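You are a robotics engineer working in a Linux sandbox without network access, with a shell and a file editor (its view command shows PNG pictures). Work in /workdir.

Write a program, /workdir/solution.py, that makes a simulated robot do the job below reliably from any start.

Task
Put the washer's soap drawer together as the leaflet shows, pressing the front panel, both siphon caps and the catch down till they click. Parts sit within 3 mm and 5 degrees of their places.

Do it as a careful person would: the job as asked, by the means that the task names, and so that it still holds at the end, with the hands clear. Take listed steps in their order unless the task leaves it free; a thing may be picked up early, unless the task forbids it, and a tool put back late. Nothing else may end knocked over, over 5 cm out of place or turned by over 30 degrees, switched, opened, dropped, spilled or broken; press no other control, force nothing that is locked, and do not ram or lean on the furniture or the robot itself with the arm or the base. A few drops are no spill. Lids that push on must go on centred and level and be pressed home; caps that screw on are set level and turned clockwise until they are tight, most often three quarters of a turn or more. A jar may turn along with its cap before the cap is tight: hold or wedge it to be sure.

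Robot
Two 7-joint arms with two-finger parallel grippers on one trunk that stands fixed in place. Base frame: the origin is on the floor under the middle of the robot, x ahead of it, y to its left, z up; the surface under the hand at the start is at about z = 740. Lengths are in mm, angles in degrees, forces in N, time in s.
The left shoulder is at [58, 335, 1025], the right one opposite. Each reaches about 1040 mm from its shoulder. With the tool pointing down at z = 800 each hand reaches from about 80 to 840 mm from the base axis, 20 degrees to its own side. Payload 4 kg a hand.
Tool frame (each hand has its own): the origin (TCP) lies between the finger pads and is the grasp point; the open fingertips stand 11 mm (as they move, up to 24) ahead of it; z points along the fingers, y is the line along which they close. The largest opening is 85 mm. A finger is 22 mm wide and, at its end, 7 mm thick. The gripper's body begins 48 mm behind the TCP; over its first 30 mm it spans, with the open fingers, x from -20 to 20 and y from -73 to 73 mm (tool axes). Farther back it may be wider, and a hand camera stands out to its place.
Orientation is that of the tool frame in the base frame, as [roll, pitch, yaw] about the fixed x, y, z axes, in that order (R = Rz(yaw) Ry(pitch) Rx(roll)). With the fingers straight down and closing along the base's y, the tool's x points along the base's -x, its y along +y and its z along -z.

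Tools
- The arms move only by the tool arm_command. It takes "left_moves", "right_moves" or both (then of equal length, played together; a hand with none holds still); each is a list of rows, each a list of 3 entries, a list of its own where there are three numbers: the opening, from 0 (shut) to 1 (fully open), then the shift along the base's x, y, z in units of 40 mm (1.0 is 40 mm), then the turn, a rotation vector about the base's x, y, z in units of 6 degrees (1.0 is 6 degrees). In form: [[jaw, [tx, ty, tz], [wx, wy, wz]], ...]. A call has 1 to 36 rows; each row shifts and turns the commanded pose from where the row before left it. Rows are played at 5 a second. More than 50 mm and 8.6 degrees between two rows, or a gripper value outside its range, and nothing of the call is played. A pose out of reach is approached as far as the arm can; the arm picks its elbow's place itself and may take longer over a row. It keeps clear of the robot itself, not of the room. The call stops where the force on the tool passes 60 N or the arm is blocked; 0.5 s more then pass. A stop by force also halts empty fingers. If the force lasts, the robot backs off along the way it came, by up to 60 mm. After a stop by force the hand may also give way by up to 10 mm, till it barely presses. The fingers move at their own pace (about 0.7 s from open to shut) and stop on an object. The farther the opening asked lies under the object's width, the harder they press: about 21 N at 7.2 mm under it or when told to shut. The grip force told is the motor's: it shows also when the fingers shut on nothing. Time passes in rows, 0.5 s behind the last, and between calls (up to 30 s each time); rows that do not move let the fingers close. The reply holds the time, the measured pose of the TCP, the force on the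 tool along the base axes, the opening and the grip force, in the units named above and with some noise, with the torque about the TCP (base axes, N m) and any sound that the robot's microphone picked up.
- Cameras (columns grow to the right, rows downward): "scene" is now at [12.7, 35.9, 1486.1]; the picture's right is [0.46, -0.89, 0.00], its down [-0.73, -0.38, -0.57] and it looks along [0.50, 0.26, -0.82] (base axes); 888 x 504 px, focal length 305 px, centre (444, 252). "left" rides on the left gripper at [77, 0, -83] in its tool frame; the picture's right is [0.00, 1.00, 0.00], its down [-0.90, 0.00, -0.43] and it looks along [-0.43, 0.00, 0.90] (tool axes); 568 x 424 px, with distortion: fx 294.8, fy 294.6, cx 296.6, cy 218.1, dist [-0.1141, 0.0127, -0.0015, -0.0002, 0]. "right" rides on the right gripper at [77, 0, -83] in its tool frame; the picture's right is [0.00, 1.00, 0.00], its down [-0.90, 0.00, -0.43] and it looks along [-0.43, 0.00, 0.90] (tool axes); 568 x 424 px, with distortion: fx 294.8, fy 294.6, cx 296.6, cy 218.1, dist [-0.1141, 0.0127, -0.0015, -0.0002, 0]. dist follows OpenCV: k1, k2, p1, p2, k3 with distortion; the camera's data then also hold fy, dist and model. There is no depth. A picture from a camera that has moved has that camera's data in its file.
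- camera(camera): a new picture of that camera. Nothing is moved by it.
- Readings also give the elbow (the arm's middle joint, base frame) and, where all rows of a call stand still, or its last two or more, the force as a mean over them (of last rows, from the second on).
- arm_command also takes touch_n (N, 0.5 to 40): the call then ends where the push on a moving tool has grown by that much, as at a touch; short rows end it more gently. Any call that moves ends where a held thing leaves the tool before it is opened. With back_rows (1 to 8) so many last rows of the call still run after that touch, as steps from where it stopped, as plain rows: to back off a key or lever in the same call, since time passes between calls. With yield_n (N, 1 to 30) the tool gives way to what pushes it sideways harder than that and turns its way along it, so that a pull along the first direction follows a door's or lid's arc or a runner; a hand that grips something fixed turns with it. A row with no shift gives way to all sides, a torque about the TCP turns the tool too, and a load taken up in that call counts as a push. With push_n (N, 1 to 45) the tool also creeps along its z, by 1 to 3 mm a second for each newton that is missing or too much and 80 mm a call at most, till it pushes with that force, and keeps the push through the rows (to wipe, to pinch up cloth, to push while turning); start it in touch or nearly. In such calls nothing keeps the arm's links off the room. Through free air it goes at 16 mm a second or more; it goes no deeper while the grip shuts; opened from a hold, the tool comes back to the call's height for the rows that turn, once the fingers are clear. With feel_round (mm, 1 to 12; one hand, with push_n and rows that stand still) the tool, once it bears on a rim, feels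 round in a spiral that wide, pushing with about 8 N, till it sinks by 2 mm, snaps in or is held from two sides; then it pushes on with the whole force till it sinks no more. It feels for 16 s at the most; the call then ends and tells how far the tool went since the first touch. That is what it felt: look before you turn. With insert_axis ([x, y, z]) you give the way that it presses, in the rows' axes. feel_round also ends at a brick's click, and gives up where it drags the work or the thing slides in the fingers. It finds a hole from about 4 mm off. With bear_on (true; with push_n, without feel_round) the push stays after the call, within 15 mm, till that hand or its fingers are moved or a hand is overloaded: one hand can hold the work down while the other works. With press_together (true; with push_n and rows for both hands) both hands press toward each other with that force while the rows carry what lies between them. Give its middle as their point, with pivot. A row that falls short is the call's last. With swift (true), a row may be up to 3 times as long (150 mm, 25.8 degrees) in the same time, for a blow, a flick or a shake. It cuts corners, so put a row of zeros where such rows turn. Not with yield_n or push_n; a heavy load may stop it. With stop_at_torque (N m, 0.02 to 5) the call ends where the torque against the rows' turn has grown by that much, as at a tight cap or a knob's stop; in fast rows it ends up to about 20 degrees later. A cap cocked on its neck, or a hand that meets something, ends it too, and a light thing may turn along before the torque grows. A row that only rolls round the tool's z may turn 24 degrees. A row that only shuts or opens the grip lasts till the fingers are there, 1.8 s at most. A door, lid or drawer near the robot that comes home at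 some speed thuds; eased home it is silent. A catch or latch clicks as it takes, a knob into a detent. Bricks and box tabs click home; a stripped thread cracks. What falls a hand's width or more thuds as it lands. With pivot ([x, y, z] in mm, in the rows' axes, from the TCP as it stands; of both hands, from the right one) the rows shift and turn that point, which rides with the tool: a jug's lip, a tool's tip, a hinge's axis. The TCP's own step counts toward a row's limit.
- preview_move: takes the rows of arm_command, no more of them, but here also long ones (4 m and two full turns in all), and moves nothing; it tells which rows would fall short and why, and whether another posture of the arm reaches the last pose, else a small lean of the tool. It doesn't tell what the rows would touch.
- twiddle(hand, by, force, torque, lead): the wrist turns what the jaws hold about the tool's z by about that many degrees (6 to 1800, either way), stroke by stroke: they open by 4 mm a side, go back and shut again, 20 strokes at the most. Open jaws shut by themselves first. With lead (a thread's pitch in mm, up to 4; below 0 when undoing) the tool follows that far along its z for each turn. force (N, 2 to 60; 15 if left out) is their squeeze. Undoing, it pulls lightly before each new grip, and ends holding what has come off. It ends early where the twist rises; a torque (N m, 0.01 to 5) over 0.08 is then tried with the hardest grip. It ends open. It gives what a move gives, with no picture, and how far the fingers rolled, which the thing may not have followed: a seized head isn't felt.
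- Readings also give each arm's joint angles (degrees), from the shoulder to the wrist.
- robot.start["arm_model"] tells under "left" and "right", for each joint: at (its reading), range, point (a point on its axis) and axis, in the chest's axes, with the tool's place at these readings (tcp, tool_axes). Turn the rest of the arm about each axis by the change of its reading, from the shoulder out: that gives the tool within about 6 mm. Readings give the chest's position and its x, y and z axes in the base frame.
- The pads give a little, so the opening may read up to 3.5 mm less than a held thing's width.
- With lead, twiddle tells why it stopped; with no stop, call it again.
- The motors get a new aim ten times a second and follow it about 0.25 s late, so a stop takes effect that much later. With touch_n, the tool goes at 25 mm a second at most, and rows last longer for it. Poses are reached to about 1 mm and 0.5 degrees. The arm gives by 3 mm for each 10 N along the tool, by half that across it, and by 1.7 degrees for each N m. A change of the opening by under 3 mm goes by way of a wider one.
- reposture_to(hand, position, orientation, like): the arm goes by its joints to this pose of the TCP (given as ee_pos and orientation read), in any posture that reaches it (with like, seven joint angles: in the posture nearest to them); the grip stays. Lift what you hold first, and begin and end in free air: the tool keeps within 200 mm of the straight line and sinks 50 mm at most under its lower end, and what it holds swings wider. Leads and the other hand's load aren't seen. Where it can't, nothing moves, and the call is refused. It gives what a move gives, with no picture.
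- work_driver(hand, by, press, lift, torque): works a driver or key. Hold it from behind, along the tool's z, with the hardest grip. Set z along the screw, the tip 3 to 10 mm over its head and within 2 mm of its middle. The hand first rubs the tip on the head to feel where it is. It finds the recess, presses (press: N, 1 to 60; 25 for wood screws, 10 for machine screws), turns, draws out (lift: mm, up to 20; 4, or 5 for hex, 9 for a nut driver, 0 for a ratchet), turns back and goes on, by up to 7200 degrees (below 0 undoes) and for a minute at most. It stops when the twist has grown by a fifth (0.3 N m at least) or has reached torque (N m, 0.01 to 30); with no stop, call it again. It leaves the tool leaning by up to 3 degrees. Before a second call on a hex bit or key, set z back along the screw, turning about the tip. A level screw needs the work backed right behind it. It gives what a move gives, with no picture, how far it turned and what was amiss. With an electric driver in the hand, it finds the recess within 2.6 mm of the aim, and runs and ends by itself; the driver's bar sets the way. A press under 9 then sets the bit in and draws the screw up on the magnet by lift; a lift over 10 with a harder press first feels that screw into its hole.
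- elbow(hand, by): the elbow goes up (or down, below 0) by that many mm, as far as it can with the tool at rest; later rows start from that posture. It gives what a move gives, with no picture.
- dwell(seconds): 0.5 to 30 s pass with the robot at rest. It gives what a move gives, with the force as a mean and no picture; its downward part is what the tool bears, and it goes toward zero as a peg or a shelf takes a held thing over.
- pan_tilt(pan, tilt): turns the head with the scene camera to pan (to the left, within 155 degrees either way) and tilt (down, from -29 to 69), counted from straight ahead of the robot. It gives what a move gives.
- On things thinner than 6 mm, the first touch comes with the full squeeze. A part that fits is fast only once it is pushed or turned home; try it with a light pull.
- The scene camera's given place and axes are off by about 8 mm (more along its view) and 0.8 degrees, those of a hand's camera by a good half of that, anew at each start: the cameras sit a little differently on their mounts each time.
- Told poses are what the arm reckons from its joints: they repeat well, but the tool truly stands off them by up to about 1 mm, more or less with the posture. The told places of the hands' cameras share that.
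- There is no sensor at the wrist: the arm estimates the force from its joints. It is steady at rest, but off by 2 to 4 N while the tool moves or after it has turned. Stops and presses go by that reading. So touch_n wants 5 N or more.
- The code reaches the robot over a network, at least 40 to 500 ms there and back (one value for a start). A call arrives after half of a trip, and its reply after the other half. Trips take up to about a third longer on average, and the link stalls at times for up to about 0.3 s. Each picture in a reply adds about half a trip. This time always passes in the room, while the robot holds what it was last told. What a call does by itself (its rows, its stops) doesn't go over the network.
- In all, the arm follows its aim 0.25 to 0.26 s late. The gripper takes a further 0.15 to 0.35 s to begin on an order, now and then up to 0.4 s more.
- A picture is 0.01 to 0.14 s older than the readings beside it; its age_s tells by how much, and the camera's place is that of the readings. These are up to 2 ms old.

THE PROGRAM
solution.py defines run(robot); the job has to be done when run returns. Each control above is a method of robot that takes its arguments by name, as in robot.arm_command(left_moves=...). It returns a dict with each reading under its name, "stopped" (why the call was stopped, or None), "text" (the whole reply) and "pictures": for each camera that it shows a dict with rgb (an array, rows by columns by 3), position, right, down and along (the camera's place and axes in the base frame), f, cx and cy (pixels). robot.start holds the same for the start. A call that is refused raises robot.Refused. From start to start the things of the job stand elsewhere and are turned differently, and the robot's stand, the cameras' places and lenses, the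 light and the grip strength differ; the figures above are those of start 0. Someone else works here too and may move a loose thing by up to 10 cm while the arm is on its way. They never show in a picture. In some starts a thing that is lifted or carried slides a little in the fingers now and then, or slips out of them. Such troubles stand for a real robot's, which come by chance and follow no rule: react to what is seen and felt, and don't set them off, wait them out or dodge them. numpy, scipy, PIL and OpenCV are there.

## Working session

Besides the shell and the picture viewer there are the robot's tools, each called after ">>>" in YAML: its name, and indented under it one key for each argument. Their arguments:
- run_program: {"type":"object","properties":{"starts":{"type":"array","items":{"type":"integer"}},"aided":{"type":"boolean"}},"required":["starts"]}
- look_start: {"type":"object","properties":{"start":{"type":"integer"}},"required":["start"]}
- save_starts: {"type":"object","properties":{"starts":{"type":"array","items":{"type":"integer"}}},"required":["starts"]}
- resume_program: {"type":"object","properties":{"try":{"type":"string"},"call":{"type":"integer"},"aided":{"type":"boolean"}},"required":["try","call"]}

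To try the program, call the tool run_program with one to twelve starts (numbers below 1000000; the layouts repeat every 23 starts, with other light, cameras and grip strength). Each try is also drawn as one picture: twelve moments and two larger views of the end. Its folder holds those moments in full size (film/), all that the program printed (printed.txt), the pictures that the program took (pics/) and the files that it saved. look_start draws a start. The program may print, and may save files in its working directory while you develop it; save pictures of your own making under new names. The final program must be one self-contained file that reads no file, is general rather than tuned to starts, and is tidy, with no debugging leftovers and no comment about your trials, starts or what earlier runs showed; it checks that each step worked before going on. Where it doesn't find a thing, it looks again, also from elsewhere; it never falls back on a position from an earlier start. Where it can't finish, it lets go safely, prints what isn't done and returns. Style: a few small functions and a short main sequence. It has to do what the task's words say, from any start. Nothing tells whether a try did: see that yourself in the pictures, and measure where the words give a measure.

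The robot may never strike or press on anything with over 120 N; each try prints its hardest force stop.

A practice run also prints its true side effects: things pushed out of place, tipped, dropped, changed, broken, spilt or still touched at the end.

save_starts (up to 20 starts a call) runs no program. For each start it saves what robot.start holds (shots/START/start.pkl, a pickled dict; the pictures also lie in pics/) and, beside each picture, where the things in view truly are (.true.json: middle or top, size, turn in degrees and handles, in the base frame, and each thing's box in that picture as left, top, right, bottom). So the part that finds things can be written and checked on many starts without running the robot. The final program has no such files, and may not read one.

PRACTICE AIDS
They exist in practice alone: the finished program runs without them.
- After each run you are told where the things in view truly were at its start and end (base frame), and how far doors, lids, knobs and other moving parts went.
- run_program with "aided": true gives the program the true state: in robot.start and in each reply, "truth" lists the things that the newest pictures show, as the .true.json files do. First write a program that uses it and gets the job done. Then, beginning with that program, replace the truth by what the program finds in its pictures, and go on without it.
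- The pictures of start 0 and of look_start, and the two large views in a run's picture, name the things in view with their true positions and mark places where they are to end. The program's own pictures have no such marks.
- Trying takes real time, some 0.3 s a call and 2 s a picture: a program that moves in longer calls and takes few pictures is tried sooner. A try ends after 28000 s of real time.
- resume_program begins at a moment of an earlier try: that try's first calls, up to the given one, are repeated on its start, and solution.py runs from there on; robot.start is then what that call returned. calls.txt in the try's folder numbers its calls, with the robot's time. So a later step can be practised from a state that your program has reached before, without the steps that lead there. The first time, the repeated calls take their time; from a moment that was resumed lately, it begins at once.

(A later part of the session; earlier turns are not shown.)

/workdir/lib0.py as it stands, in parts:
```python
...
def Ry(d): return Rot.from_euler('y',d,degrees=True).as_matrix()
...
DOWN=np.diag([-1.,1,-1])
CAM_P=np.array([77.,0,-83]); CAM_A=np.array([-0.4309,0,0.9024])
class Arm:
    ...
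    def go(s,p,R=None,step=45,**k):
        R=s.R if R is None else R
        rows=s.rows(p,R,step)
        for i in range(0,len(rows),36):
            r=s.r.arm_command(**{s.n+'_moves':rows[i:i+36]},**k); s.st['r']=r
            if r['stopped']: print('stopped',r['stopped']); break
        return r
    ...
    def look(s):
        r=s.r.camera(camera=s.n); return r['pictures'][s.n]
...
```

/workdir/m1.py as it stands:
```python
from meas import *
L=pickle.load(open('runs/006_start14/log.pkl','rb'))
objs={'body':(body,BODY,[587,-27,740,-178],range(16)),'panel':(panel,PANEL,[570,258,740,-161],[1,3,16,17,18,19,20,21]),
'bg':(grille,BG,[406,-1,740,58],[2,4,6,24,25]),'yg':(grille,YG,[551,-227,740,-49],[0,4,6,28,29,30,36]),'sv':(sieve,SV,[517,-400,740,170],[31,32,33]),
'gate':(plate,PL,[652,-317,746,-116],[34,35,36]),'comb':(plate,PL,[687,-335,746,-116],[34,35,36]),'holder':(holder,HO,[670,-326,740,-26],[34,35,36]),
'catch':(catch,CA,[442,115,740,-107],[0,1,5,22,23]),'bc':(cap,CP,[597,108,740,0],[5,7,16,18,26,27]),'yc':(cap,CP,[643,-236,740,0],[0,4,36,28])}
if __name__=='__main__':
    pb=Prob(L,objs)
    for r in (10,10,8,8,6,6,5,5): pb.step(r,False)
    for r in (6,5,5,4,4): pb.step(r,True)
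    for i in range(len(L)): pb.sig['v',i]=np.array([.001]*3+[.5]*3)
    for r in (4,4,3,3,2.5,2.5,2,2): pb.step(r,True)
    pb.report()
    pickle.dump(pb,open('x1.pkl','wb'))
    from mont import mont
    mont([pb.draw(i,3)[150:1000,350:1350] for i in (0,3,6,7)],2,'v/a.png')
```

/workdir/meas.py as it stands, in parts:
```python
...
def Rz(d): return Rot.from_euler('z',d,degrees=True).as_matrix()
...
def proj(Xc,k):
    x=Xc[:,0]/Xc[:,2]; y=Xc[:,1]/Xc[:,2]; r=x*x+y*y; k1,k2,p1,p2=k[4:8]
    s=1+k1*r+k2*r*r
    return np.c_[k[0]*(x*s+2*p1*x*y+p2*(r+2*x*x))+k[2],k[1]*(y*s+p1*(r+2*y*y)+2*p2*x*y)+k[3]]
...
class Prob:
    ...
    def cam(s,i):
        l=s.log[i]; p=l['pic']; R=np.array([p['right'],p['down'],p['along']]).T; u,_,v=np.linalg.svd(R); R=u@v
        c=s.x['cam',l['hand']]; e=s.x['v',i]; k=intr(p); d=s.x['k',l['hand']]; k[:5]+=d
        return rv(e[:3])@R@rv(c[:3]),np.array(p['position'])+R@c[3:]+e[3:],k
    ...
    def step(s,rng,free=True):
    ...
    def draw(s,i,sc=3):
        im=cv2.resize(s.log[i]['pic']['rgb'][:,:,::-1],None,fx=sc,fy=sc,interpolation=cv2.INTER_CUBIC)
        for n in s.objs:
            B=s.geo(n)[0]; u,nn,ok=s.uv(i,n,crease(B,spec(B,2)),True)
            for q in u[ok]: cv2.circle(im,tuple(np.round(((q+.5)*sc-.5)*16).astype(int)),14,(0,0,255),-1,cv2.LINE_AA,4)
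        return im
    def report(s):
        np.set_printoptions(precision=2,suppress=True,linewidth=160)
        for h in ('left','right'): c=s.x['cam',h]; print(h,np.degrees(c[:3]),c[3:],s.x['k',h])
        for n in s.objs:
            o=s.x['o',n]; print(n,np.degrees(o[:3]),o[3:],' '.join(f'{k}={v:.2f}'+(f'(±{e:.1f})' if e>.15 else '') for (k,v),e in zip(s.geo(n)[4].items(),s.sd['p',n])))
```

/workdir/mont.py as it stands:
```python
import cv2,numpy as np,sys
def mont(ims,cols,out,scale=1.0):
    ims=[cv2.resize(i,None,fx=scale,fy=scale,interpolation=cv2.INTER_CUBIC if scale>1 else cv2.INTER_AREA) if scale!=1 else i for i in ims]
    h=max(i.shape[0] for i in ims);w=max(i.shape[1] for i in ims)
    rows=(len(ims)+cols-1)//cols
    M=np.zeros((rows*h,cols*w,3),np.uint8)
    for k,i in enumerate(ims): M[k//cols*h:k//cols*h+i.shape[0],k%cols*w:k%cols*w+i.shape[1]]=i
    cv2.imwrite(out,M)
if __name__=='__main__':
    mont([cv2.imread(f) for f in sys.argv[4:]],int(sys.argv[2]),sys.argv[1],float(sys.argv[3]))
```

View /workdir/v/a.png

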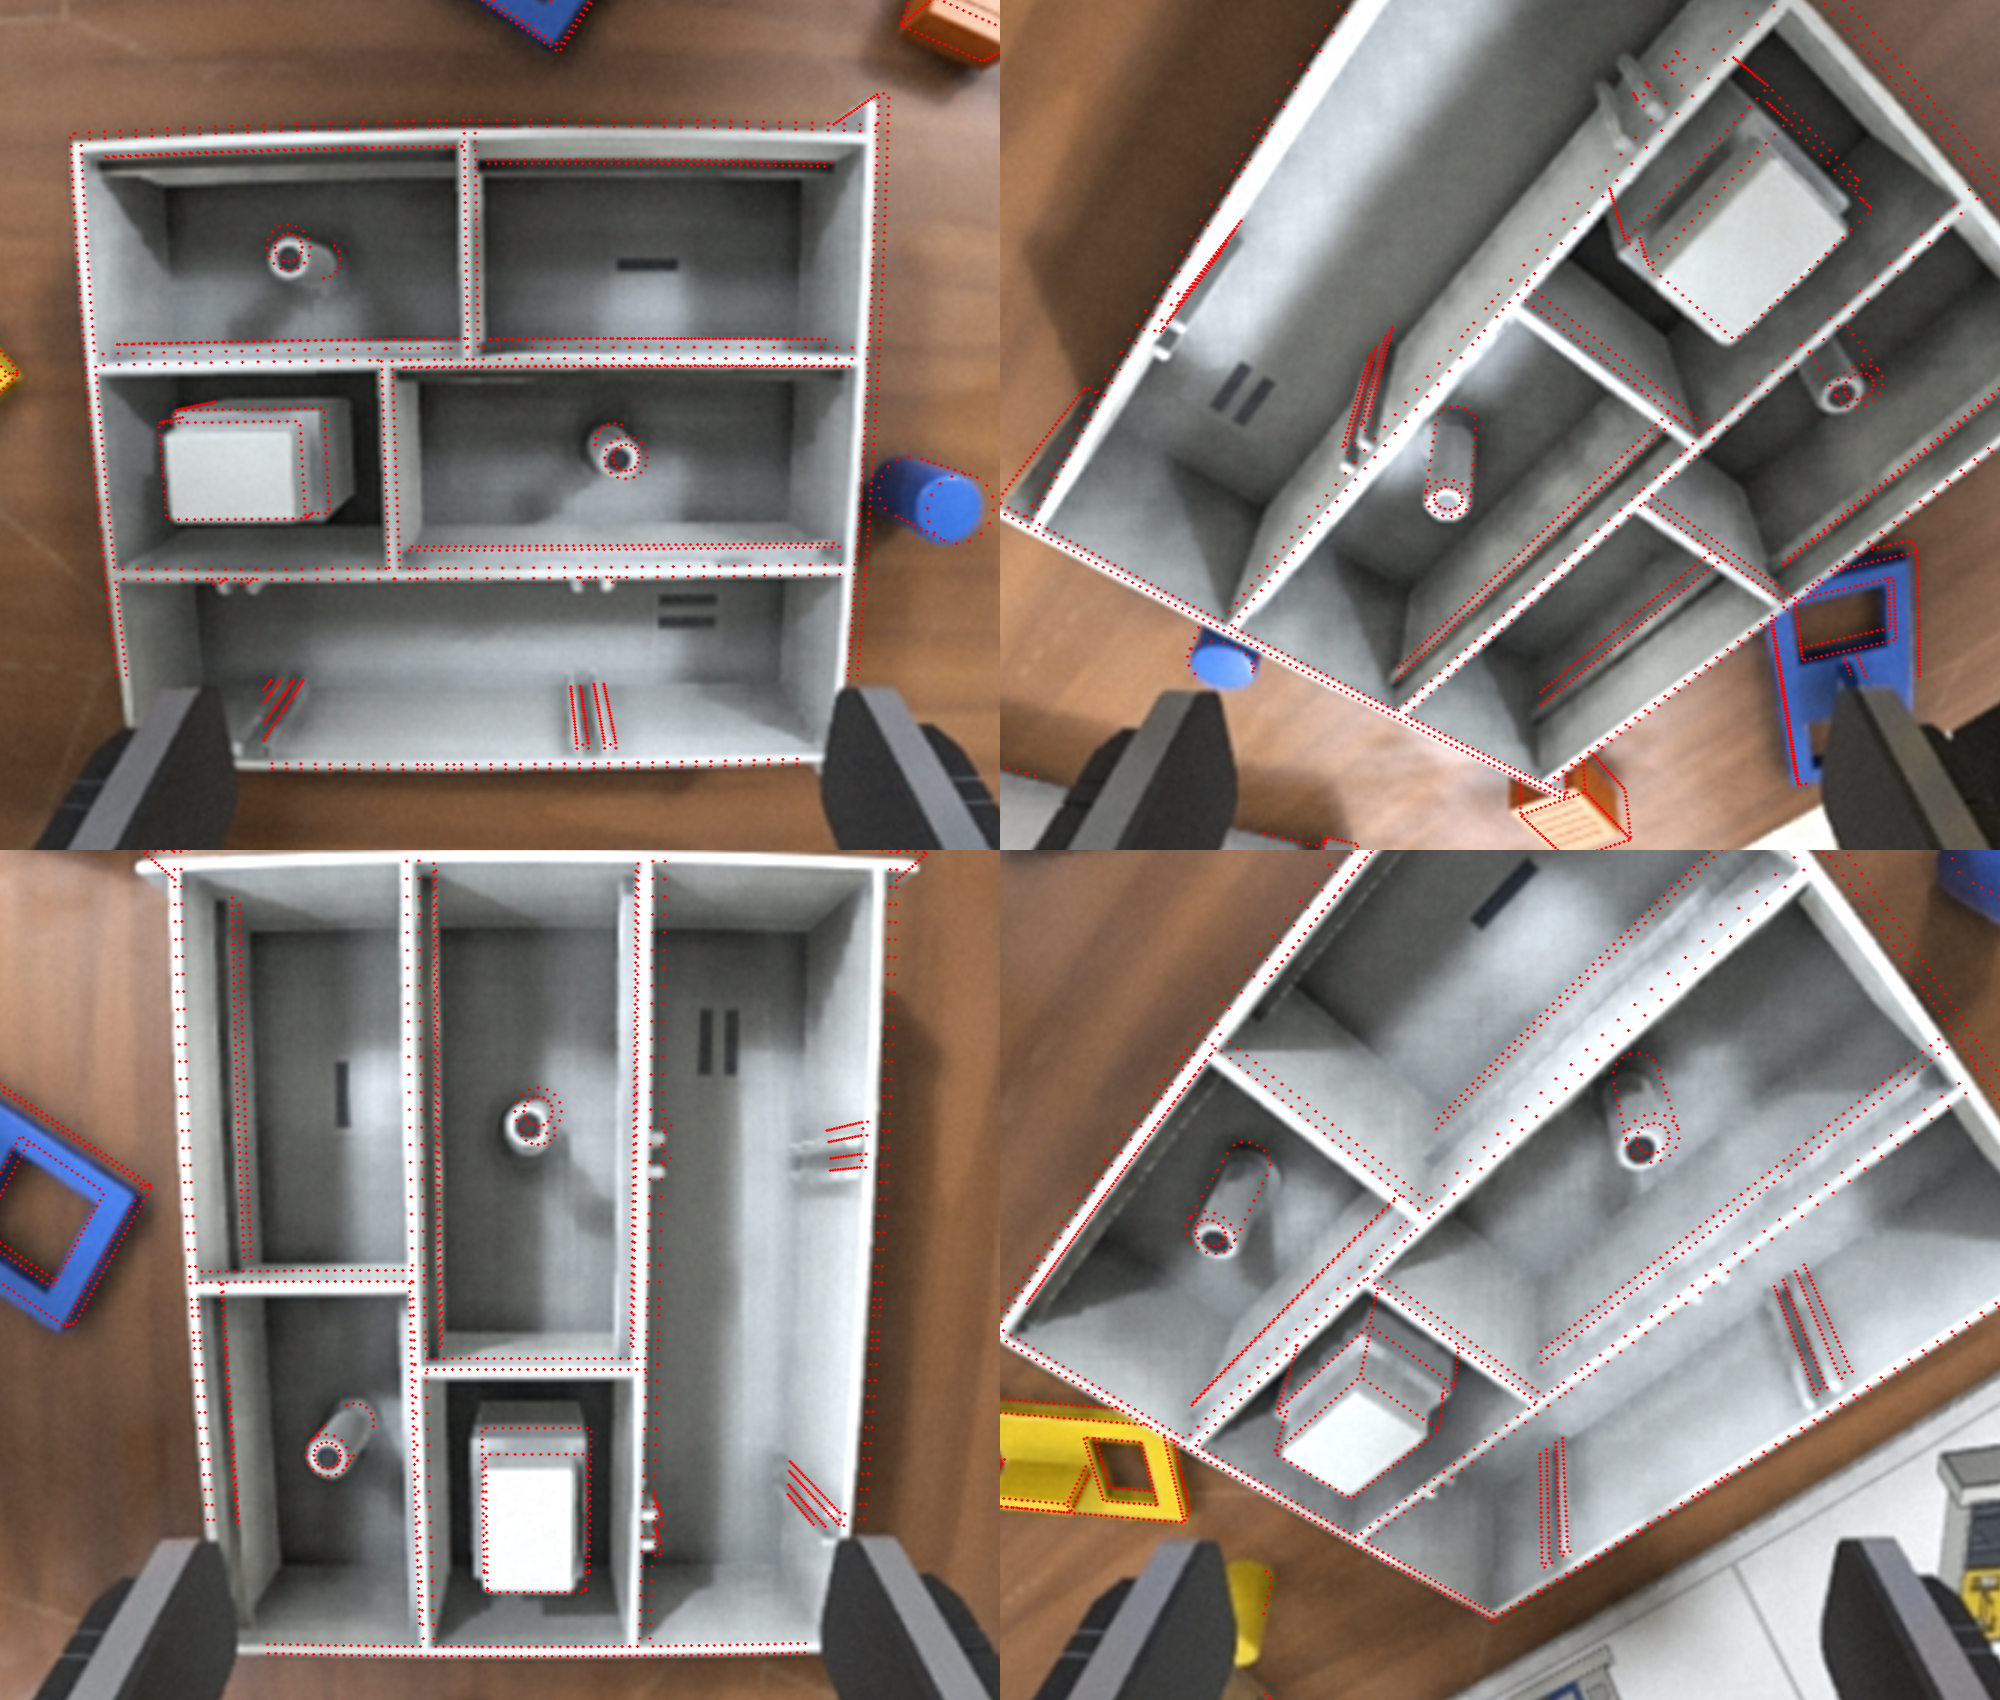

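```bash
cd /workdir; cat > m2.py <<'E'
from m1 import *
from scipy.optimize import least_squares
O=(82.5,27.5)
D={0:((0,0),[(78,146,82.5,98.5),(870,137,82.5,-98.5),(93,369,27.5,98.5),(860,363,27.5,-98.5),(110,574,-27.5,98.5),(848,572,-27.5,-98.5),(467,135,82.5,1.5),(470,363,27.5,1.5),(386,364,27.5,22.5),(391,574,-27.5,22.5)]),
3:((1000,0),[(1036,532,-82.5,-98.5),(1229,631,-27.5,-98.5),(1399,714,27.5,-98.5),(1546,783,82.5,-98.5),(1516,305,-27.5,22.5),(1698,444,27.5,22.5),(1639,505,27.5,1.5),(1784,603,82.5,1.5),(1963,204,27.5,98.5)]),
6:((0,850),[(173,865,82.5,-98.5),(409,857,27.5,-98.5),(647,857,-27.5,-98.5),(879,865,-82.5,-98.5),(194,1290,82.5,1.5),(412,1289,27.5,1.5),(417,1374,27.5,22.5),(642,1374,-27.5,22.5),(426,1650,27.5,98.5),(636,1650,-27.5,98.5)]),
7:((1000,850),[(1003,1335,82.5,98.5),(1208,1054,82.5,1.5),(1421,1221,27.5,1.5),(1367,1284,27.5,22.5),(1537,1410,-27.5,22.5),(1194,1449,27.5,98.5),(1357,1540,-27.5,98.5),(1493,1614,-82.5,98.5),(1808,872,27.5,-98.5),(1962,1091,-27.5,-98.5)])}
pb=Prob(L,objs)
def f(x):
    pb.x['cam','left']=x[:6]; r=[]
    for i,(o,p) in D.items():
        p=np.array(p); uv=(p[:,:2]-o+[350,150]+.5)/3-.5
        X=np.c_[p[:,2:],0*p[:,0]+x[9]]@Rz(-178+x[8]).T+[587+x[6],-27+x[7],740]
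        R,c,k=pb.cam(i); r.append((proj((X-c)@R,k)-uv).ravel())
    return np.concatenate(r+[x[3:6]/8])
s=least_squares(f,[0]*9+[56.]); print(s.x.round(3),np.degrees(s.x[:3]),s.fun.round(1))
E
python3 m2.py
```

```text
[ 5.0000e-03  8.0000e-03  4.0000e-03  8.1200e-01 -3.3030e+00 -7.0970e+00
 -9.3700e-01  1.0010e+00  1.5800e-01  5.6225e+01] [0.30502175 0.43628794 0.24760922] [-0.3  0.8 -0.2  0.7  0.1  0.   0.1 -0.5  1.4  0.3 -0.2 -1.  -0.9  0.1
 -0.6 -0.2 -0.4 -0.2  0.8  0.1  0.6 -0.7  0.7 -0.2  0.   0.1 -1.3  0.1
 -0.9  0.1  0.3  1.  -1.  -0.5 -0.3  1.2  2.4 -1.1  0.9  0.4 -0.4  0.3
 -0.3  0.3 -0.3  0.3 -0.  -0.5  1.  -0.5  0.  -0.7 -0.9 -0.8  0.1  0.1
 -1.3 -0.  -0.8  0.9 -0.2  0.1  1.5  1.5 -0.6 -0.4  0.2 -1.1 -0.6  0.1
 -0.5  0.3 -0.3  0.3  0.4  0.2  1.  -0.8  0.1 -0.4 -0.9]
```

```bash
cd /workdir; cat > m3.py <<'E'
from m1 import *
import sys
pb=Prob(L,objs)
pb.x['cam','left']=np.array([.0053,.0076,.0043,.8,-3.3,-7.1]); pb.x['o','body']=np.array([0,0,.0027,-.9,1,0])
for h in ('left','right'): pb.sig['cam',h]=np.array([.01]*3+[8]*3)
for i in range(len(L)): pb.sig['v',i]=np.array([.001]*3+[.5]*3)
for r in (4,4,4,3): pb.step(r,False)
for r in (5,4,4,4,4,3,3,3,2.5,2.5,2,2): pb.step(r,True)
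pb.report()
print(np.array([np.r_[np.degrees(pb.x['v',i][:3]),pb.x['v',i][3:]] for i in range(16)]))
pickle.dump(pb,open('x1.pkl','wb'))
from mont import mont
mont([pb.draw(i,3)[150:1000,350:1350] for i in (3,7)],2,'v/a.png')
E
time python3 m3.py
```

```text
rng 4 med 0.837
rng 4 med 0.574
rng 4 med 0.484
rng 3 med 0.428
rng 5 med 0.474
rng 4 med 0.344
rng 4 med 0.319
rng 4 med 0.294
rng 4 med 0.286
rng 3 med 0.27
rng 3 med 0.264
rng 3 med 0.26
rng 2.5 med 0.254
rng 2.5 med 0.249
rng 2 med 0.249
rng 2 med 0.245
left [0.34 0.54 0.16] [ 0.64 -3.38 -6.28] [-0.  0. -0. -0. -0.]
right [ 0.04 -0.34 -0.04] [0.71 0.34 2.44] [-0.  0.  0.  0.  0.]
body [ 0.   -0.    0.27] [-0.89  0.9  -0.  ] H=55.83 fl=91.82 yf=-97.34 yb=97.33 xo=84.04 xi=81.32 x1=26.16 x2=28.93 floor=3.00(±4.0) m0=21.20 m1=23.95 r0=0.20 r1=2.91 bx=11.22 by0=44.50 by1=78.04 bz=61.82(±0.2) px=14.92 py0=42.19 py1=82.21 pz=45.77(±0.2) s1=-30.01 s2=67.82 so=5.37 si=2.71 rib=3.99 ribz=53.80(±0.2) lz1=48.01(±0.2) lz2=48.09(±0.2) lz3=29.16(±0.2) lb1=43.68(±0.2) lb2=43.01(±0.2) lb3=24.78(±0.3) lw=3.63 lw3=3.70 c1x=-0.09 c1y=-37.96 c2x=54.96 c2y=50.08 cr=5.18 ci=3.32 cz=38.43(±0.2)
panel [-0.   -0.   -0.23] [-0.6   1.08 -0.  ] xs=93.31(±0.2) xl=85.53 yl=8.95(±0.2) ys=2.47 yt=7.60 zt=64.24(±0.4)
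bg [-0.   -0.    0.12] [-1.22  1.03  0.  ] X=25.17 Y=58.37 t=6.96 wx=16.46 w0=17.79 w1=49.20 tx=2.78 ty=14.31(±0.2) H=24.92(±0.3)
yg [-0.   -0.   -0.23] [-0.55  0.28 -0.  ] X=25.16 Y=46.13 t=6.52 wx=16.40 w0=17.57 w1=36.99 tx=2.70 ty=14.55(±0.2) H=24.80(±0.2)
sv [ 0.    0.   -0.55] [-0.27  0.09 -0.  ] X=25.20(±0.2) Y=47.14(±0.3) xi=21.94(±0.2) yi=45.14(±0.3) h=26.84(±0.7) h2=27.17(±3.4) cy=1.97(±0.2) tx=15.13(±0.3) ty=2.06 H=45.73(±1.2)
gate [ 0.02  0.82 -0.45] [ 0.08  0.23 -0.  ] X=25.76(±0.3) T=1.62 h=51.29(±0.6) tx=12.99(±0.8) H=68.86(±0.4)
comb [-0.89 -0.35  0.21] [ 0.25 -0.03 -0.  ] X=24.70(±0.3) T=1.64 h=50.43(±0.5) tx=14.06(±0.4) H=70.43(±0.5)
holder [-0.    0.   -0.27] [-0.15 -0.85 -0.  ] i=17.72(±0.3) o=23.49(±0.2)
catch [ 0.   -0.   -0.49] [-0.97  1.7   0.  ] X=14.76 Y=19.66 H=21.72(±0.2)
bc [-0. -0.  0.] [-0.51  1.53  0.  ] r=10.39 H=35.42(±0.3)
yc [0. 0. 0.] [-0.    0.55 -0.  ] r=10.53 H=34.88(±0.4)
[[-0.05  0.01 -0.01  0.18 -0.1  -0.05]
 [-0.05 -0.02  0.03  0.2   0.04 -0.35]
 [-0.03  0.02 -0.02  0.37 -0.38 -0.22]
 [-0.04  0.05 -0.02 -0.08 -0.37 -0.31]
 [-0.05 -0.02  0.01  0.03 -0.22  0.04]
 [-0.05  0.01  0.01  0.25 -0.2   0.1 ]
 [ 0.02  0.02 -0.02  0.18 -0.39  0.01]
 [-0.04 -0.03  0.    0.11 -0.29  0.05]
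 [-0.01 -0.05  0.01  0.18 -0.32 -0.17]
 [-0.01  0.02 -0.    0.12 -0.43 -0.  ]
 [-0.04 -0.   -0.    0.23  0.09 -0.09]
 [-0.   -0.   -0.    0.16 -0.44 -0.11]
 [-0.01  0.01  0.01  0.45 -0.29 -0.17]
 [-0.04 -0.04  0.05 -0.24 -0.31  0.11]
 [-0.01 -0.01  0.    0.08 -0.36 -0.22]
 [-0.07 -0.   -0.03  0.03 -0.14  0.02]]
real	0m33.438s
user	0m51.884s
sys	0m0.500s
```

View /workdir/v/a.png

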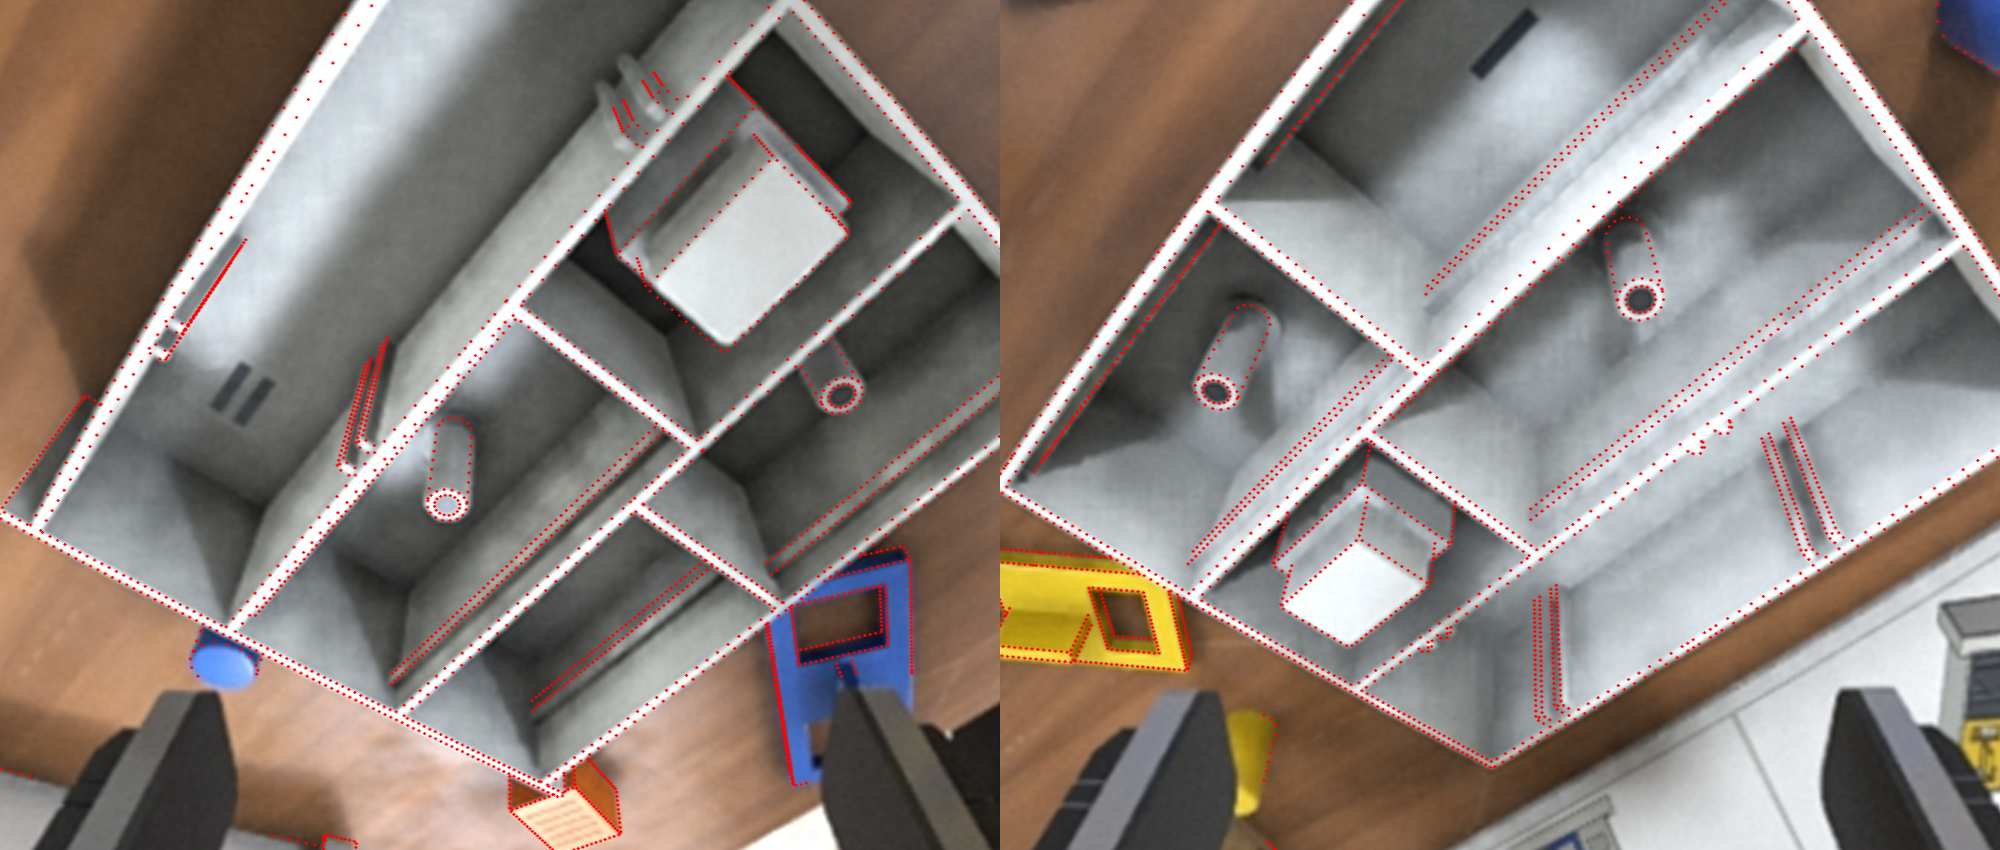

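```bash
cd /workdir
cat > e2.py <<'E'
def snap(A,tag):
    A.st['r']=A.r.dwell(seconds=0.5)
    pic=A.look()
    A.st.setdefault('log',[]).append(dict(tag=tag,hand=A.n,p=A.p,R=A.R,pic=pic,w=A.st['r'][A.n+'_gripper_width'],q=A.st['r'][A.n+'_joint angles']))
def reachview(A,c,da,lean,dist):
    s=1 if A.n=='left' else -1; sh=np.array([58,335*s,1025.])
    psi=np.degrees(np.arctan2(c[1]-sh[1],c[0]-sh[0]))
    for extra in range(0,50,4):
        Rt=Rz(psi)@Ry(-(lean+extra))@Rz(s*da)@DOWN
        p=c-Rt@np.array([-0.3,0,0.954])*dist-Rt@CAM_P
        if np.linalg.norm(p-309*Rt[:,2]-sh)<715: break
    A.go(p,Rt); snap(A,'cal')
def run(robot):
    st={'r':robot.start}
    L=Arm(robot,'left',st); R=Arm(robot,'right',st)
    T={t['name']:t for t in robot.start['truth']}
    for A,s in ((L,1),(R,-1)): A.go([470,250*s,1090],Rz(10*s)@DOWN)
    for A,s in ((L,1),(R,-1)): snap(A,'survey')
    for A,s in ((L,1),(R,-1)): A.go([700,230*s,1080],Rz(10*s)@Ry(-8)@DOWN); snap(A,'survey'); A.go([430,430*s,1060],Rz(30*s)@DOWN)
    c=np.array(T['soap drawer body']['centre']); c[2]=796
    for A,s in ((L,1),(R,-1)):
        for da,lean in ((25,-10),(100,5),(180,25)):
            reachview(A,c,da,lean,260)
        A.go([480,430*s,1060],Rz(90*s)@DOWN)
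    pickle.dump(dict(log=st['log'],truth=T),open('log.pkl','wb'))
E
cat lib0.py e2.py > solution.py
```

```text
(no output)
```

>>> run_program:
  starts: [1,2,3,4,5,6,7,8,9,11,13,21]
  aided: true

```text
start 1: the program ran to its end; ended at 59 s after 34 calls; force stops 0; side effects: none; picture: runs/007_start1/film.png
truly, at the start (base frame, mm): soap drawer body middle [697.0, 112.0, 771.0], turned 170.0 degrees; blue grille middle [526.0, 209.0, 753.0], turned 161.0 degrees; yellow grille middle [521.0, -55.0, 753.0], turned -30.0 degrees; tablet sieve middle [523.0, -166.0, 762.0], turned 107.0 degrees; liquid gate middle [672.0, -154.0, 781.0], turned -100.0 degrees; powder comb middle [712.0, -160.0, 781.0], turned -100.0 degrees; blue siphon cap middle [769.0, 295.0, 758.0], turned -82.0 degrees; yellow siphon cap middle [817.0, -41.0, 758.0], turned -80.0 degrees; release catch middle [633.0, 265.0, 751.0], turned 103.0 degrees; drawer front panel middle [653.0, 405.0, 773.0], turned -39.0 degrees; small pine holder middle [692.0, -157.0, 753.0], turned -10.0 degrees
truly, at the end (base frame, mm): soap drawer body middle [697.0, 112.0, 771.0], turned 170.0 degrees; blue grille middle [526.0, 209.0, 753.0], turned 161.0 degrees; yellow grille middle [521.0, -55.0, 753.0], turned -30.0 degrees; tablet sieve middle [523.0, -166.0, 762.0], turned 107.0 degrees; liquid gate middle [672.0, -154.0, 781.0], turned -100.0 degrees; powder comb middle [712.0, -160.0, 781.0], turned -100.0 degrees; blue siphon cap middle [769.0, 295.0, 758.0], turned -82.0 degrees; yellow siphon cap middle [817.0, -41.0, 758.0], turned -80.0 degrees; release catch middle [633.0, 265.0, 751.0], turned 103.0 degrees; drawer front panel middle [653.0, 405.0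, 773.0], turned -39.0 degrees

start 2: the program ran to its end; ended at 60 s after 34 calls; force stops 0; side effects: none; picture: runs/007_start2/film.png
truly, at the start (base frame, mm): soap drawer body middle [667.0, 112.0, 771.0], turned -12.0 degrees; blue grille middle [468.0, 175.0, 753.0], turned -27.0 degrees; yellow grille middle [760.0, -310.0, 753.0], turned 93.0 degrees; tablet sieve middle [471.0, -73.0, 762.0], turned -13.0 degrees; liquid gate middle [569.0, -134.0, 781.0], turned -92.0 degrees; powder comb middle [609.0, -135.0, 781.0], turned -92.0 degrees; blue siphon cap middle [787.0, 281.0, 758.0], turned -64.0 degrees; yellow siphon cap middle [709.0, -47.0, 758.0], turned 33.0 degrees; release catch middle [449.0, 323.0, 751.0], turned -86.0 degrees; drawer front panel middle [571.0, 379.0, 773.0], turned -43.0 degrees; small pine holder middle [589.0, -135.0, 753.0], turned -2.0 degrees
truly, at the end (base frame, mm): soap drawer body middle [667.0, 112.0, 771.0], turned -12.0 degrees; blue grille middle [468.0, 175.0, 753.0], turned -27.0 degrees; yellow grille middle [760.0, -310.0, 753.0], turned 93.0 degrees; tablet sieve middle [471.0, -73.0, 762.0], turned -13.0 degrees; liquid gate middle [569.0, -134.0, 781.0], turned -92.0 degrees; powder comb middle [609.0, -135.0, 781.0], turned -92.0 degrees; blue siphon cap middle [787.0, 281.0, 758.0], turned -64.0 degrees; yellow siphon cap middle [709.0, -47.0, 758.0], turned 33.0 degrees; release catch middle [449.0, 323.0, 751.0], turned -86.0 degrees; drawer front panel middle [571.0, 379.0, 773.0], turned -43.0 degrees; small pine holder middle [589.0, -135.0, 753.0], turned -2.0 degrees

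start 3: the program ran to its end; ended at 51 s after 34 calls; force stops 0; side effects: none; picture: runs/007_start3/film.png
truly, at the start (base frame, mm): soap drawer body middle [627.0, 33.0, 771.0], turned 96.0 degrees; blue grille middle [517.0, 193.0, 753.0], turned -83.0 degrees; yellow grille middle [445.0, -37.0, 753.0], turned 68.0 degrees; tablet sieve middle [524.0, -289.0, 762.0], turned -106.0 degrees; liquid gate middle [627.0, -221.0, 781.0], turned -102.0 degrees; powder comb middle [667.0, -229.0, 781.0], turned -102.0 degrees; blue siphon cap middle [719.0, 246.0, 758.0], turned -70.0 degrees; yellow siphon cap middle [582.0, -115.0, 758.0], turned 155.0 degrees; release catch middle [404.0, 280.0, 751.0], turned -103.0 degrees; drawer front panel middle [542.0, 368.0, 773.0], turned 27.0 degrees; small pine holder middle [647.0, -225.0, 753.0], turned -12.0 degrees
truly, at the end (base frame, mm): soap drawer body middle [627.0, 33.0, 771.0], turned 96.0 degrees; blue grille middle [517.0, 193.0, 753.0], turned -83.0 degrees; yellow grille middle [445.0, -37.0, 753.0], turned 68.0 degrees; tablet sieve middle [524.0, -289.0, 762.0], turned -106.0 degrees; liquid gate middle [627.0, -221.0, 781.0], turned -102.0 degrees; powder comb middle [667.0, -229.0, 781.0], turned -102.0 degrees; blue siphon cap middle [719.0, 246.0, 758.0], turned -70.0 degrees; yellow siphon cap middle [582.0, -115.0, 758.0], turned 155.0 degrees; release catch middle [404.0, 280.0, 751.0], turned -103.0 degrees; drawer front panel middle [542.0, 368.0, 773.0], turned 27.0 degrees; small pine holder middle [647.0, -225.0, 753.0], turned -12.0 degrees

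start 4: the program ran to its end; ended at 48 s after 34 calls; force stops 0; side effects: none; picture: runs/007_start4/film.png
truly, at the start (base frame, mm): soap drawer body middle [605.0, 168.0, 771.0], turned 180.0 degrees; blue grille middle [465.0, 111.0, 753.0], turned -4.0 degrees; yellow grille middle [713.0, -226.0, 753.0], turned 68.0 degrees; tablet sieve middle [550.0, -182.0, 762.0], turned -98.0 degrees; liquid gate middle [578.0, -75.0, 781.0], turned -115.0 degrees; powder comb middle [615.0, -92.0, 781.0], turned -115.0 degrees; blue siphon cap middle [654.0, 312.0, 758.0], turned -104.0 degrees; yellow siphon cap middle [755.0, -14.0, 758.0], turned -168.0 degrees; release catch middle [471.0, 237.0, 751.0], turned -125.0 degrees; drawer front panel middle [657.0, 409.0, 773.0], turned 3.0 degrees; small pine holder middle [596.0, -83.0, 753.0], turned -25.0 degrees
truly, at the end (base frame, mm): soap drawer body middle [605.0, 168.0, 771.0], turned 180.0 degrees; blue grille middle [465.0, 111.0, 753.0], turned -4.0 degrees; yellow grille middle [713.0, -226.0, 753.0], turned 68.0 degrees; tablet sieve middle [550.0, -182.0, 762.0], turned -98.0 degrees; liquid gate middle [578.0, -75.0, 781.0], turned -115.0 degrees; powder comb middle [615.0, -92.0, 781.0], turned -115.0 degrees; blue siphon cap middle [654.0, 312.0, 758.0], turned -104.0 degrees; yellow siphon cap middle [755.0, -14.0, 758.0], turned -168.0 degrees; release catch middle [471.0, 237.0, 751.0], turned -125.0 degrees; drawer front panel middle [657.0, 409.0, 773.0], turned 3.0 degrees

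start 5: the program ran to its end; ended at 51 s after 34 calls; force stops 0; side effects: none; picture: runs/007_start5/film.png
truly, at the start (base frame, mm): soap drawer body middle [679.0, 108.0, 771.0], turned -91.0 degrees; blue grille middle [831.0, 289.0, 753.0], turned -177.0 degrees; yellow grille middle [503.0, 84.0, 753.0], turned 8.0 degrees; tablet sieve middle [631.0, -312.0, 762.0], turned 143.0 degrees; liquid gate middle [756.0, -173.0, 781.0], turned -105.0 degrees; powder comb middle [795.0, -184.0, 781.0], turned -105.0 degrees; blue siphon cap middle [723.0, 256.0, 758.0], turned -81.0 degrees; yellow siphon cap middle [826.0, 78.0, 758.0], turned -6.0 degrees; release catch middle [604.0, 304.0, 751.0], turned 81.0 degrees; drawer front panel middle [592.0, 381.0, 773.0], turned 10.0 degrees; small pine holder middle [775.0, -178.0, 753.0], turned -15.0 degrees
truly, at the end (base frame, mm): soap drawer body middle [679.0, 108.0, 771.0], turned -91.0 degrees; blue grille middle [831.0, 289.0, 753.0], turned -177.0 degrees; yellow grille middle [503.0, 84.0, 753.0], turned 8.0 degrees; tablet sieve middle [631.0, -312.0, 762.0], turned 143.0 degrees; liquid gate middle [756.0, -173.0, 781.0], turned -105.0 degrees; powder comb middle [795.0, -184.0, 781.0], turned -105.0 degrees; blue siphon cap middle [723.0, 256.0, 758.0], turned -81.0 degrees; yellow siphon cap middle [826.0, 78.0, 758.0], turned -6.0 degrees; release catch middle [604.0, 304.0, 751.0], turned 81.0 degrees; drawer front panel middle [592.0, 381.0, 773.0], turned 10.0 degrees

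start 6: the program ran to its end; ended at 55 s after 34 calls; force stops 0; side effects: none; picture: runs/007_start6/film.png
truly, at the start (base frame, mm): soap drawer body middle [639.0, -5.0, 771.0], turned 177.0 degrees; blue grille middle [658.0, 174.0, 753.0], turned -79.0 degrees; yellow grille middle [966.0, -155.0, 753.0], turned 133.0 degrees; tablet sieve middle [650.0, -280.0, 762.0], turned 138.0 degrees; liquid gate middle [672.0, -164.0, 781.0], turned -103.0 degrees; powder comb middle [711.0, -173.0, 781.0], turned -103.0 degrees; blue siphon cap middle [705.0, 260.0, 758.0], turned -86.0 degrees; yellow siphon cap middle [769.0, -29.0, 758.0], turned -76.0 degrees; release catch middle [527.0, 222.0, 751.0], turned -66.0 degrees; drawer front panel middle [635.0, 351.0, 773.0], turned -6.0 degrees; small pine holder middle [692.0, -169.0, 753.0], turned -13.0 degrees
truly, at the end (base frame, mm): soap drawer body middle [639.0, -5.0, 771.0], turned 177.0 degrees; blue grille middle [658.0, 174.0, 753.0], turned -79.0 degrees; yellow grille middle [966.0, -155.0, 753.0], turned 133.0 degrees; tablet sieve middle [650.0, -280.0, 762.0], turned 138.0 degrees; liquid gate middle [672.0, -164.0, 781.0], turned -103.0 degrees; powder comb middle [711.0, -173.0, 781.0], turned -103.0 degrees; blue siphon cap middle [705.0, 260.0, 758.0], turned -86.0 degrees; yellow siphon cap middle [769.0, -29.0, 758.0], turned -76.0 degrees; release catch middle [527.0, 222.0, 751.0], turned -66.0 degrees; drawer front panel middle [635.0, 351.0, 773.0], turned -6.0 degrees

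start 7: the program ran to its end; ended at 55 s after 34 calls; force stops 0; side effects: none; picture: runs/007_start7/film.png
truly, at the start (base frame, mm): soap drawer body middle [716.0, 71.0, 771.0], turned -100.0 degrees; blue grille middle [587.0, 274.0, 753.0], turned -7.0 degrees; yellow grille middle [531.0, -5.0, 753.0], turned 83.0 degrees; tablet sieve middle [529.0, 141.0, 762.0], turned 91.0 degrees; liquid gate middle [680.0, -249.0, 781.0], turned -69.0 degrees; powder comb middle [717.0, -234.0, 781.0], turned -69.0 degrees; blue siphon cap middle [719.0, 256.0, 758.0], turned -68.0 degrees; yellow siphon cap middle [662.0, -102.0, 758.0], turned 96.0 degrees; release catch middle [503.0, 247.0, 751.0], turned -65.0 degrees; drawer front panel middle [690.0, 368.0, 773.0], turned 1.0 degrees; small pine holder middle [699.0, -242.0, 753.0], turned 21.0 degrees
truly, at the end (base frame, mm): soap drawer body middle [716.0, 71.0, 771.0], turned -100.0 degrees; blue grille middle [587.0, 274.0, 753.0], turned -7.0 degrees; yellow grille middle [531.0, -5.0, 753.0], turned 83.0 degrees; tablet sieve middle [529.0, 141.0, 762.0], turned 91.0 degrees; liquid gate middle [680.0, -249.0, 781.0], turned -69.0 degrees; powder comb middle [717.0, -234.0, 781.0], turned -69.0 degrees; blue siphon cap middle [719.0, 256.0, 758.0], turned -68.0 degrees; yellow siphon cap middle [662.0, -102.0, 758.0], turned 96.0 degrees; release catch middle [503.0, 247.0, 751.0], turned -65.0 degrees; drawer front panel middle [690.0, 368.0, 773.0], turned 1.0 degrees; small pine holder middle [699.0, -242.0, 753.0], turned 21.0 degrees

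start 8: the program ran to its end; ended at 55 s after 34 calls; force stops 0; side effects: none; picture: runs/007_start8/film.png
truly, at the start (base frame, mm): soap drawer body middle [707.0, 103.0, 771.0], turned 92.0 degrees; blue grille middle [509.0, 136.0, 753.0], turned 20.0 degrees; yellow grille middle [494.0, -94.0, 753.0], turned -110.0 degrees; tablet sieve middle [798.0, -184.0, 762.0], turned 141.0 degrees; liquid gate middle [618.0, -79.0, 781.0], turned -96.0 degrees; powder comb middle [657.0, -83.0, 781.0], turned -96.0 degrees; blue siphon cap middle [741.0, 250.0, 758.0], turned 29.0 degrees; yellow siphon cap middle [793.0, -35.0, 758.0], turned -79.0 degrees; release catch middle [532.0, 276.0, 751.0], turned -80.0 degrees; drawer front panel middle [554.0, 388.0, 773.0], turned 153.0 degrees; small pine holder middle [638.0, -81.0, 753.0], turned -6.0 degrees
truly, at the end (base frame, mm): soap drawer body middle [707.0, 103.0, 771.0], turned 92.0 degrees; blue grille middle [509.0, 136.0, 753.0], turned 20.0 degrees; yellow grille middle [494.0, -94.0, 753.0], turned -110.0 degrees; tablet sieve middle [798.0, -184.0, 762.0], turned 141.0 degrees; liquid gate middle [618.0, -79.0, 781.0], turned -96.0 degrees; powder comb middle [657.0, -83.0, 781.0], turned -96.0 degrees; blue siphon cap middle [741.0, 250.0, 758.0], turned 29.0 degrees; yellow siphon cap middle [793.0, -35.0, 758.0], turned -79.0 degrees; release catch middle [532.0, 276.0, 751.0], turned -80.0 degrees; drawer front panel middle [554.0, 388.0, 773.0], turned 153.0 degrees; leaflet middle [967.0, 119.0, 873.0], turned -78.0 degrees; small pine holder middle [638.0, -81.0, 753.0], turned -6.0 degrees
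stopped stopped in row 9 (left hand): the arm was blocked (hand on the other arm); the commanded pose is now the measured one

start 9: the program ran to its end; ended at 55 s after 34 calls; force stops 0; side effects: none; picture: runs/007_start9/film.png
truly, at the start (base frame, mm): soap drawer body middle [678.0, -45.0, 771.0], turned -88.0 degrees; blue grille middle [516.0, 16.0, 753.0], turned -7.0 degrees; yellow grille middle [524.0, -282.0, 753.0], turned -126.0 degrees; tablet sieve middle [651.0, -271.0, 762.0], turned 46.0 degrees; liquid gate middle [813.0, -338.0, 781.0], turned -67.0 degrees; powder comb middle [850.0, -323.0, 781.0], turned -67.0 degrees; blue siphon cap middle [744.0, 103.0, 758.0], turned -102.0 degrees; yellow siphon cap middle [702.0, -171.0, 758.0], turned 180.0 degrees; release catch middle [628.0, 153.0, 751.0], turned 52.0 degrees; drawer front panel middle [747.0, 256.0, 773.0], turned 62.0 degrees
truly, at the end (base frame, mm): soap drawer body middle [678.0, -45.0, 771.0], turned -88.0 degrees; blue grille middle [516.0, 16.0, 753.0], turned -7.0 degrees; yellow grille middle [524.0, -282.0, 753.0], turned -126.0 degrees; tablet sieve middle [651.0, -271.0, 762.0], turned 46.0 degrees; liquid gate middle [813.0, -338.0, 781.0], turned -67.0 degrees; powder comb middle [850.0, -323.0, 781.0], turned -67.0 degrees; blue siphon cap middle [744.0, 103.0, 758.0], turned -102.0 degrees; yellow siphon cap middle [702.0, -171.0, 758.0], turned 180.0 degrees; release catch middle [628.0, 153.0, 751.0], turned 52.0 degrees; drawer front panel middle [747.0, 256.0, 773.0], turned 62.0 degrees

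start 11: the program ran to its end; ended at 58 s after 34 calls; force stops 0; side effects: none; picture: runs/007_start11/film.png
truly, at the start (base frame, mm): soap drawer body middle [489.0, -2.0, 771.0], turned -173.0 degrees; blue grille middle [713.0, -39.0, 753.0], turned 169.0 degrees; yellow grille middle [645.0, -202.0, 753.0], turned -112.0 degrees; tablet sieve middle [580.0, -311.0, 762.0], turned -95.0 degrees; liquid gate middle [720.0, -305.0, 781.0], turned -98.0 degrees; powder comb middle [760.0, -310.0, 781.0], turned -98.0 degrees; blue siphon cap middle [729.0, 180.0, 758.0], turned -61.0 degrees; yellow siphon cap middle [737.0, -222.0, 758.0], turned -167.0 degrees; release catch middle [502.0, 175.0, 751.0], turned 33.0 degrees; drawer front panel middle [653.0, 173.0, 773.0], turned -98.0 degrees; small pine holder middle [740.0, -308.0, 753.0], turned -8.0 degrees
truly, at the end (base frame, mm): soap drawer body middle [489.0, -2.0, 771.0], turned -173.0 degrees; blue grille middle [713.0, -39.0, 753.0], turned 169.0 degrees; yellow grille middle [645.0, -202.0, 753.0], turned -112.0 degrees; tablet sieve middle [580.0, -311.0, 762.0], turned -95.0 degrees; liquid gate middle [720.0, -305.0, 781.0], turned -98.0 degrees; powder comb middle [760.0, -310.0, 781.0], turned -98.0 degrees; blue siphon cap middle [729.0, 180.0, 758.0], turned -61.0 degrees; yellow siphon cap middle [737.0, -222.0, 758.0], turned -167.0 degrees; release catch middle [502.0, 175.0, 751.0], turned 33.0 degrees; drawer front panel middle [653.0, 173.0, 773.0], turned -98.0 degrees; small pine holder middle [740.0, -308.0, 753.0], turned -8.0 degrees

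start 13: the program ran to its end; ended at 49 s after 34 calls; force stops 0; side effects: none; picture: runs/007_start13/film.png
truly, at the start (base frame, mm): soap drawer body middle [650.0, 19.0, 771.0], turned -3.0 degrees; blue grille middle [651.0, 211.0, 753.0], turned -46.0 degrees; yellow grille middle [533.0, -227.0, 753.0], turned 163.0 degrees; tablet sieve middle [506.0, 38.0, 762.0], turned 1.0 degrees; liquid gate middle [825.0, -245.0, 781.0], turned -71.0 degrees; powder comb middle [863.0, -232.0, 781.0], turned -71.0 degrees; blue siphon cap middle [769.0, 192.0, 758.0], turned -87.0 degrees; yellow siphon cap middle [731.0, -178.0, 758.0], turned -124.0 degrees; release catch middle [486.0, 152.0, 751.0], turned -110.0 degrees; drawer front panel middle [645.0, 334.0, 773.0], turned 1.0 degrees; small pine holder middle [844.0, -238.0, 753.0], turned 19.0 degrees
truly, at the end (base frame, mm): soap drawer body middle [650.0, 19.0, 771.0], turned -3.0 degrees; blue grille middle [651.0, 211.0, 753.0], turned -46.0 degrees; yellow grille middle [533.0, -227.0, 753.0], turned 163.0 degrees; tablet sieve middle [506.0, 38.0, 762.0], turned 1.0 degrees; liquid gate middle [825.0, -245.0, 781.0], turned -71.0 degrees; powder comb middle [863.0, -232.0, 781.0], turned -71.0 degrees; blue siphon cap middle [769.0, 192.0, 758.0], turned -87.0 degrees; yellow siphon cap middle [731.0, -178.0, 758.0], turned -124.0 degrees; release catch middle [486.0, 152.0, 751.0], turned -110.0 degrees; drawer front panel middle [645.0, 334.0, 773.0], turned 1.0 degrees

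start 21: the program ran to its end; ended at 60 s after 34 calls; force stops 0; side effects: none; picture: runs/007_start21/film.png
truly, at the start (base frame, mm): soap drawer body middle [664.0, -86.0, 771.0], turned 25.0 degrees; blue grille middle [478.0, 0.0, 753.0], turned -176.0 degrees; yellow grille middle [479.0, -265.0, 753.0], turned 12.0 degrees; tablet sieve middle [801.0, -426.0, 762.0], turned 45.0 degrees; liquid gate middle [658.0, -335.0, 781.0], turned -76.0 degrees; powder comb middle [696.0, -326.0, 781.0], turned -76.0 degrees; blue siphon cap middle [694.0, 172.0, 758.0], turned -88.0 degrees; yellow siphon cap middle [743.0, -259.0, 758.0], turned 99.0 degrees; release catch middle [429.0, 99.0, 751.0], turned -75.0 degrees; drawer front panel middle [552.0, 211.0, 773.0], turned 157.0 degrees; small pine holder middle [677.0, -331.0, 753.0], turned 14.0 degrees
truly, at the end (base frame, mm): soap drawer body middle [664.0, -86.0, 771.0], turned 25.0 degrees; blue grille middle [478.0, 0.0, 753.0], turned -176.0 degrees; yellow grille middle [479.0, -265.0, 753.0], turned 12.0 degrees; tablet sieve middle [801.0, -426.0, 762.0], turned 45.0 degrees; liquid gate middle [658.0, -335.0, 781.0], turned -76.0 degrees; powder comb middle [696.0, -326.0, 781.0], turned -76.0 degrees; blue siphon cap middle [694.0, 172.0, 758.0], turned -88.0 degrees; yellow siphon cap middle [743.0, -259.0, 758.0], turned 99.0 degrees; release catch middle [429.0, 99.0, 751.0], turned -75.0 degrees; drawer front panel middle [552.0, 211.0, 773.0], turned 157.0 degrees; small pine holder middle [677.0, -331.0, 753.0], turned 14.0 degrees
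```

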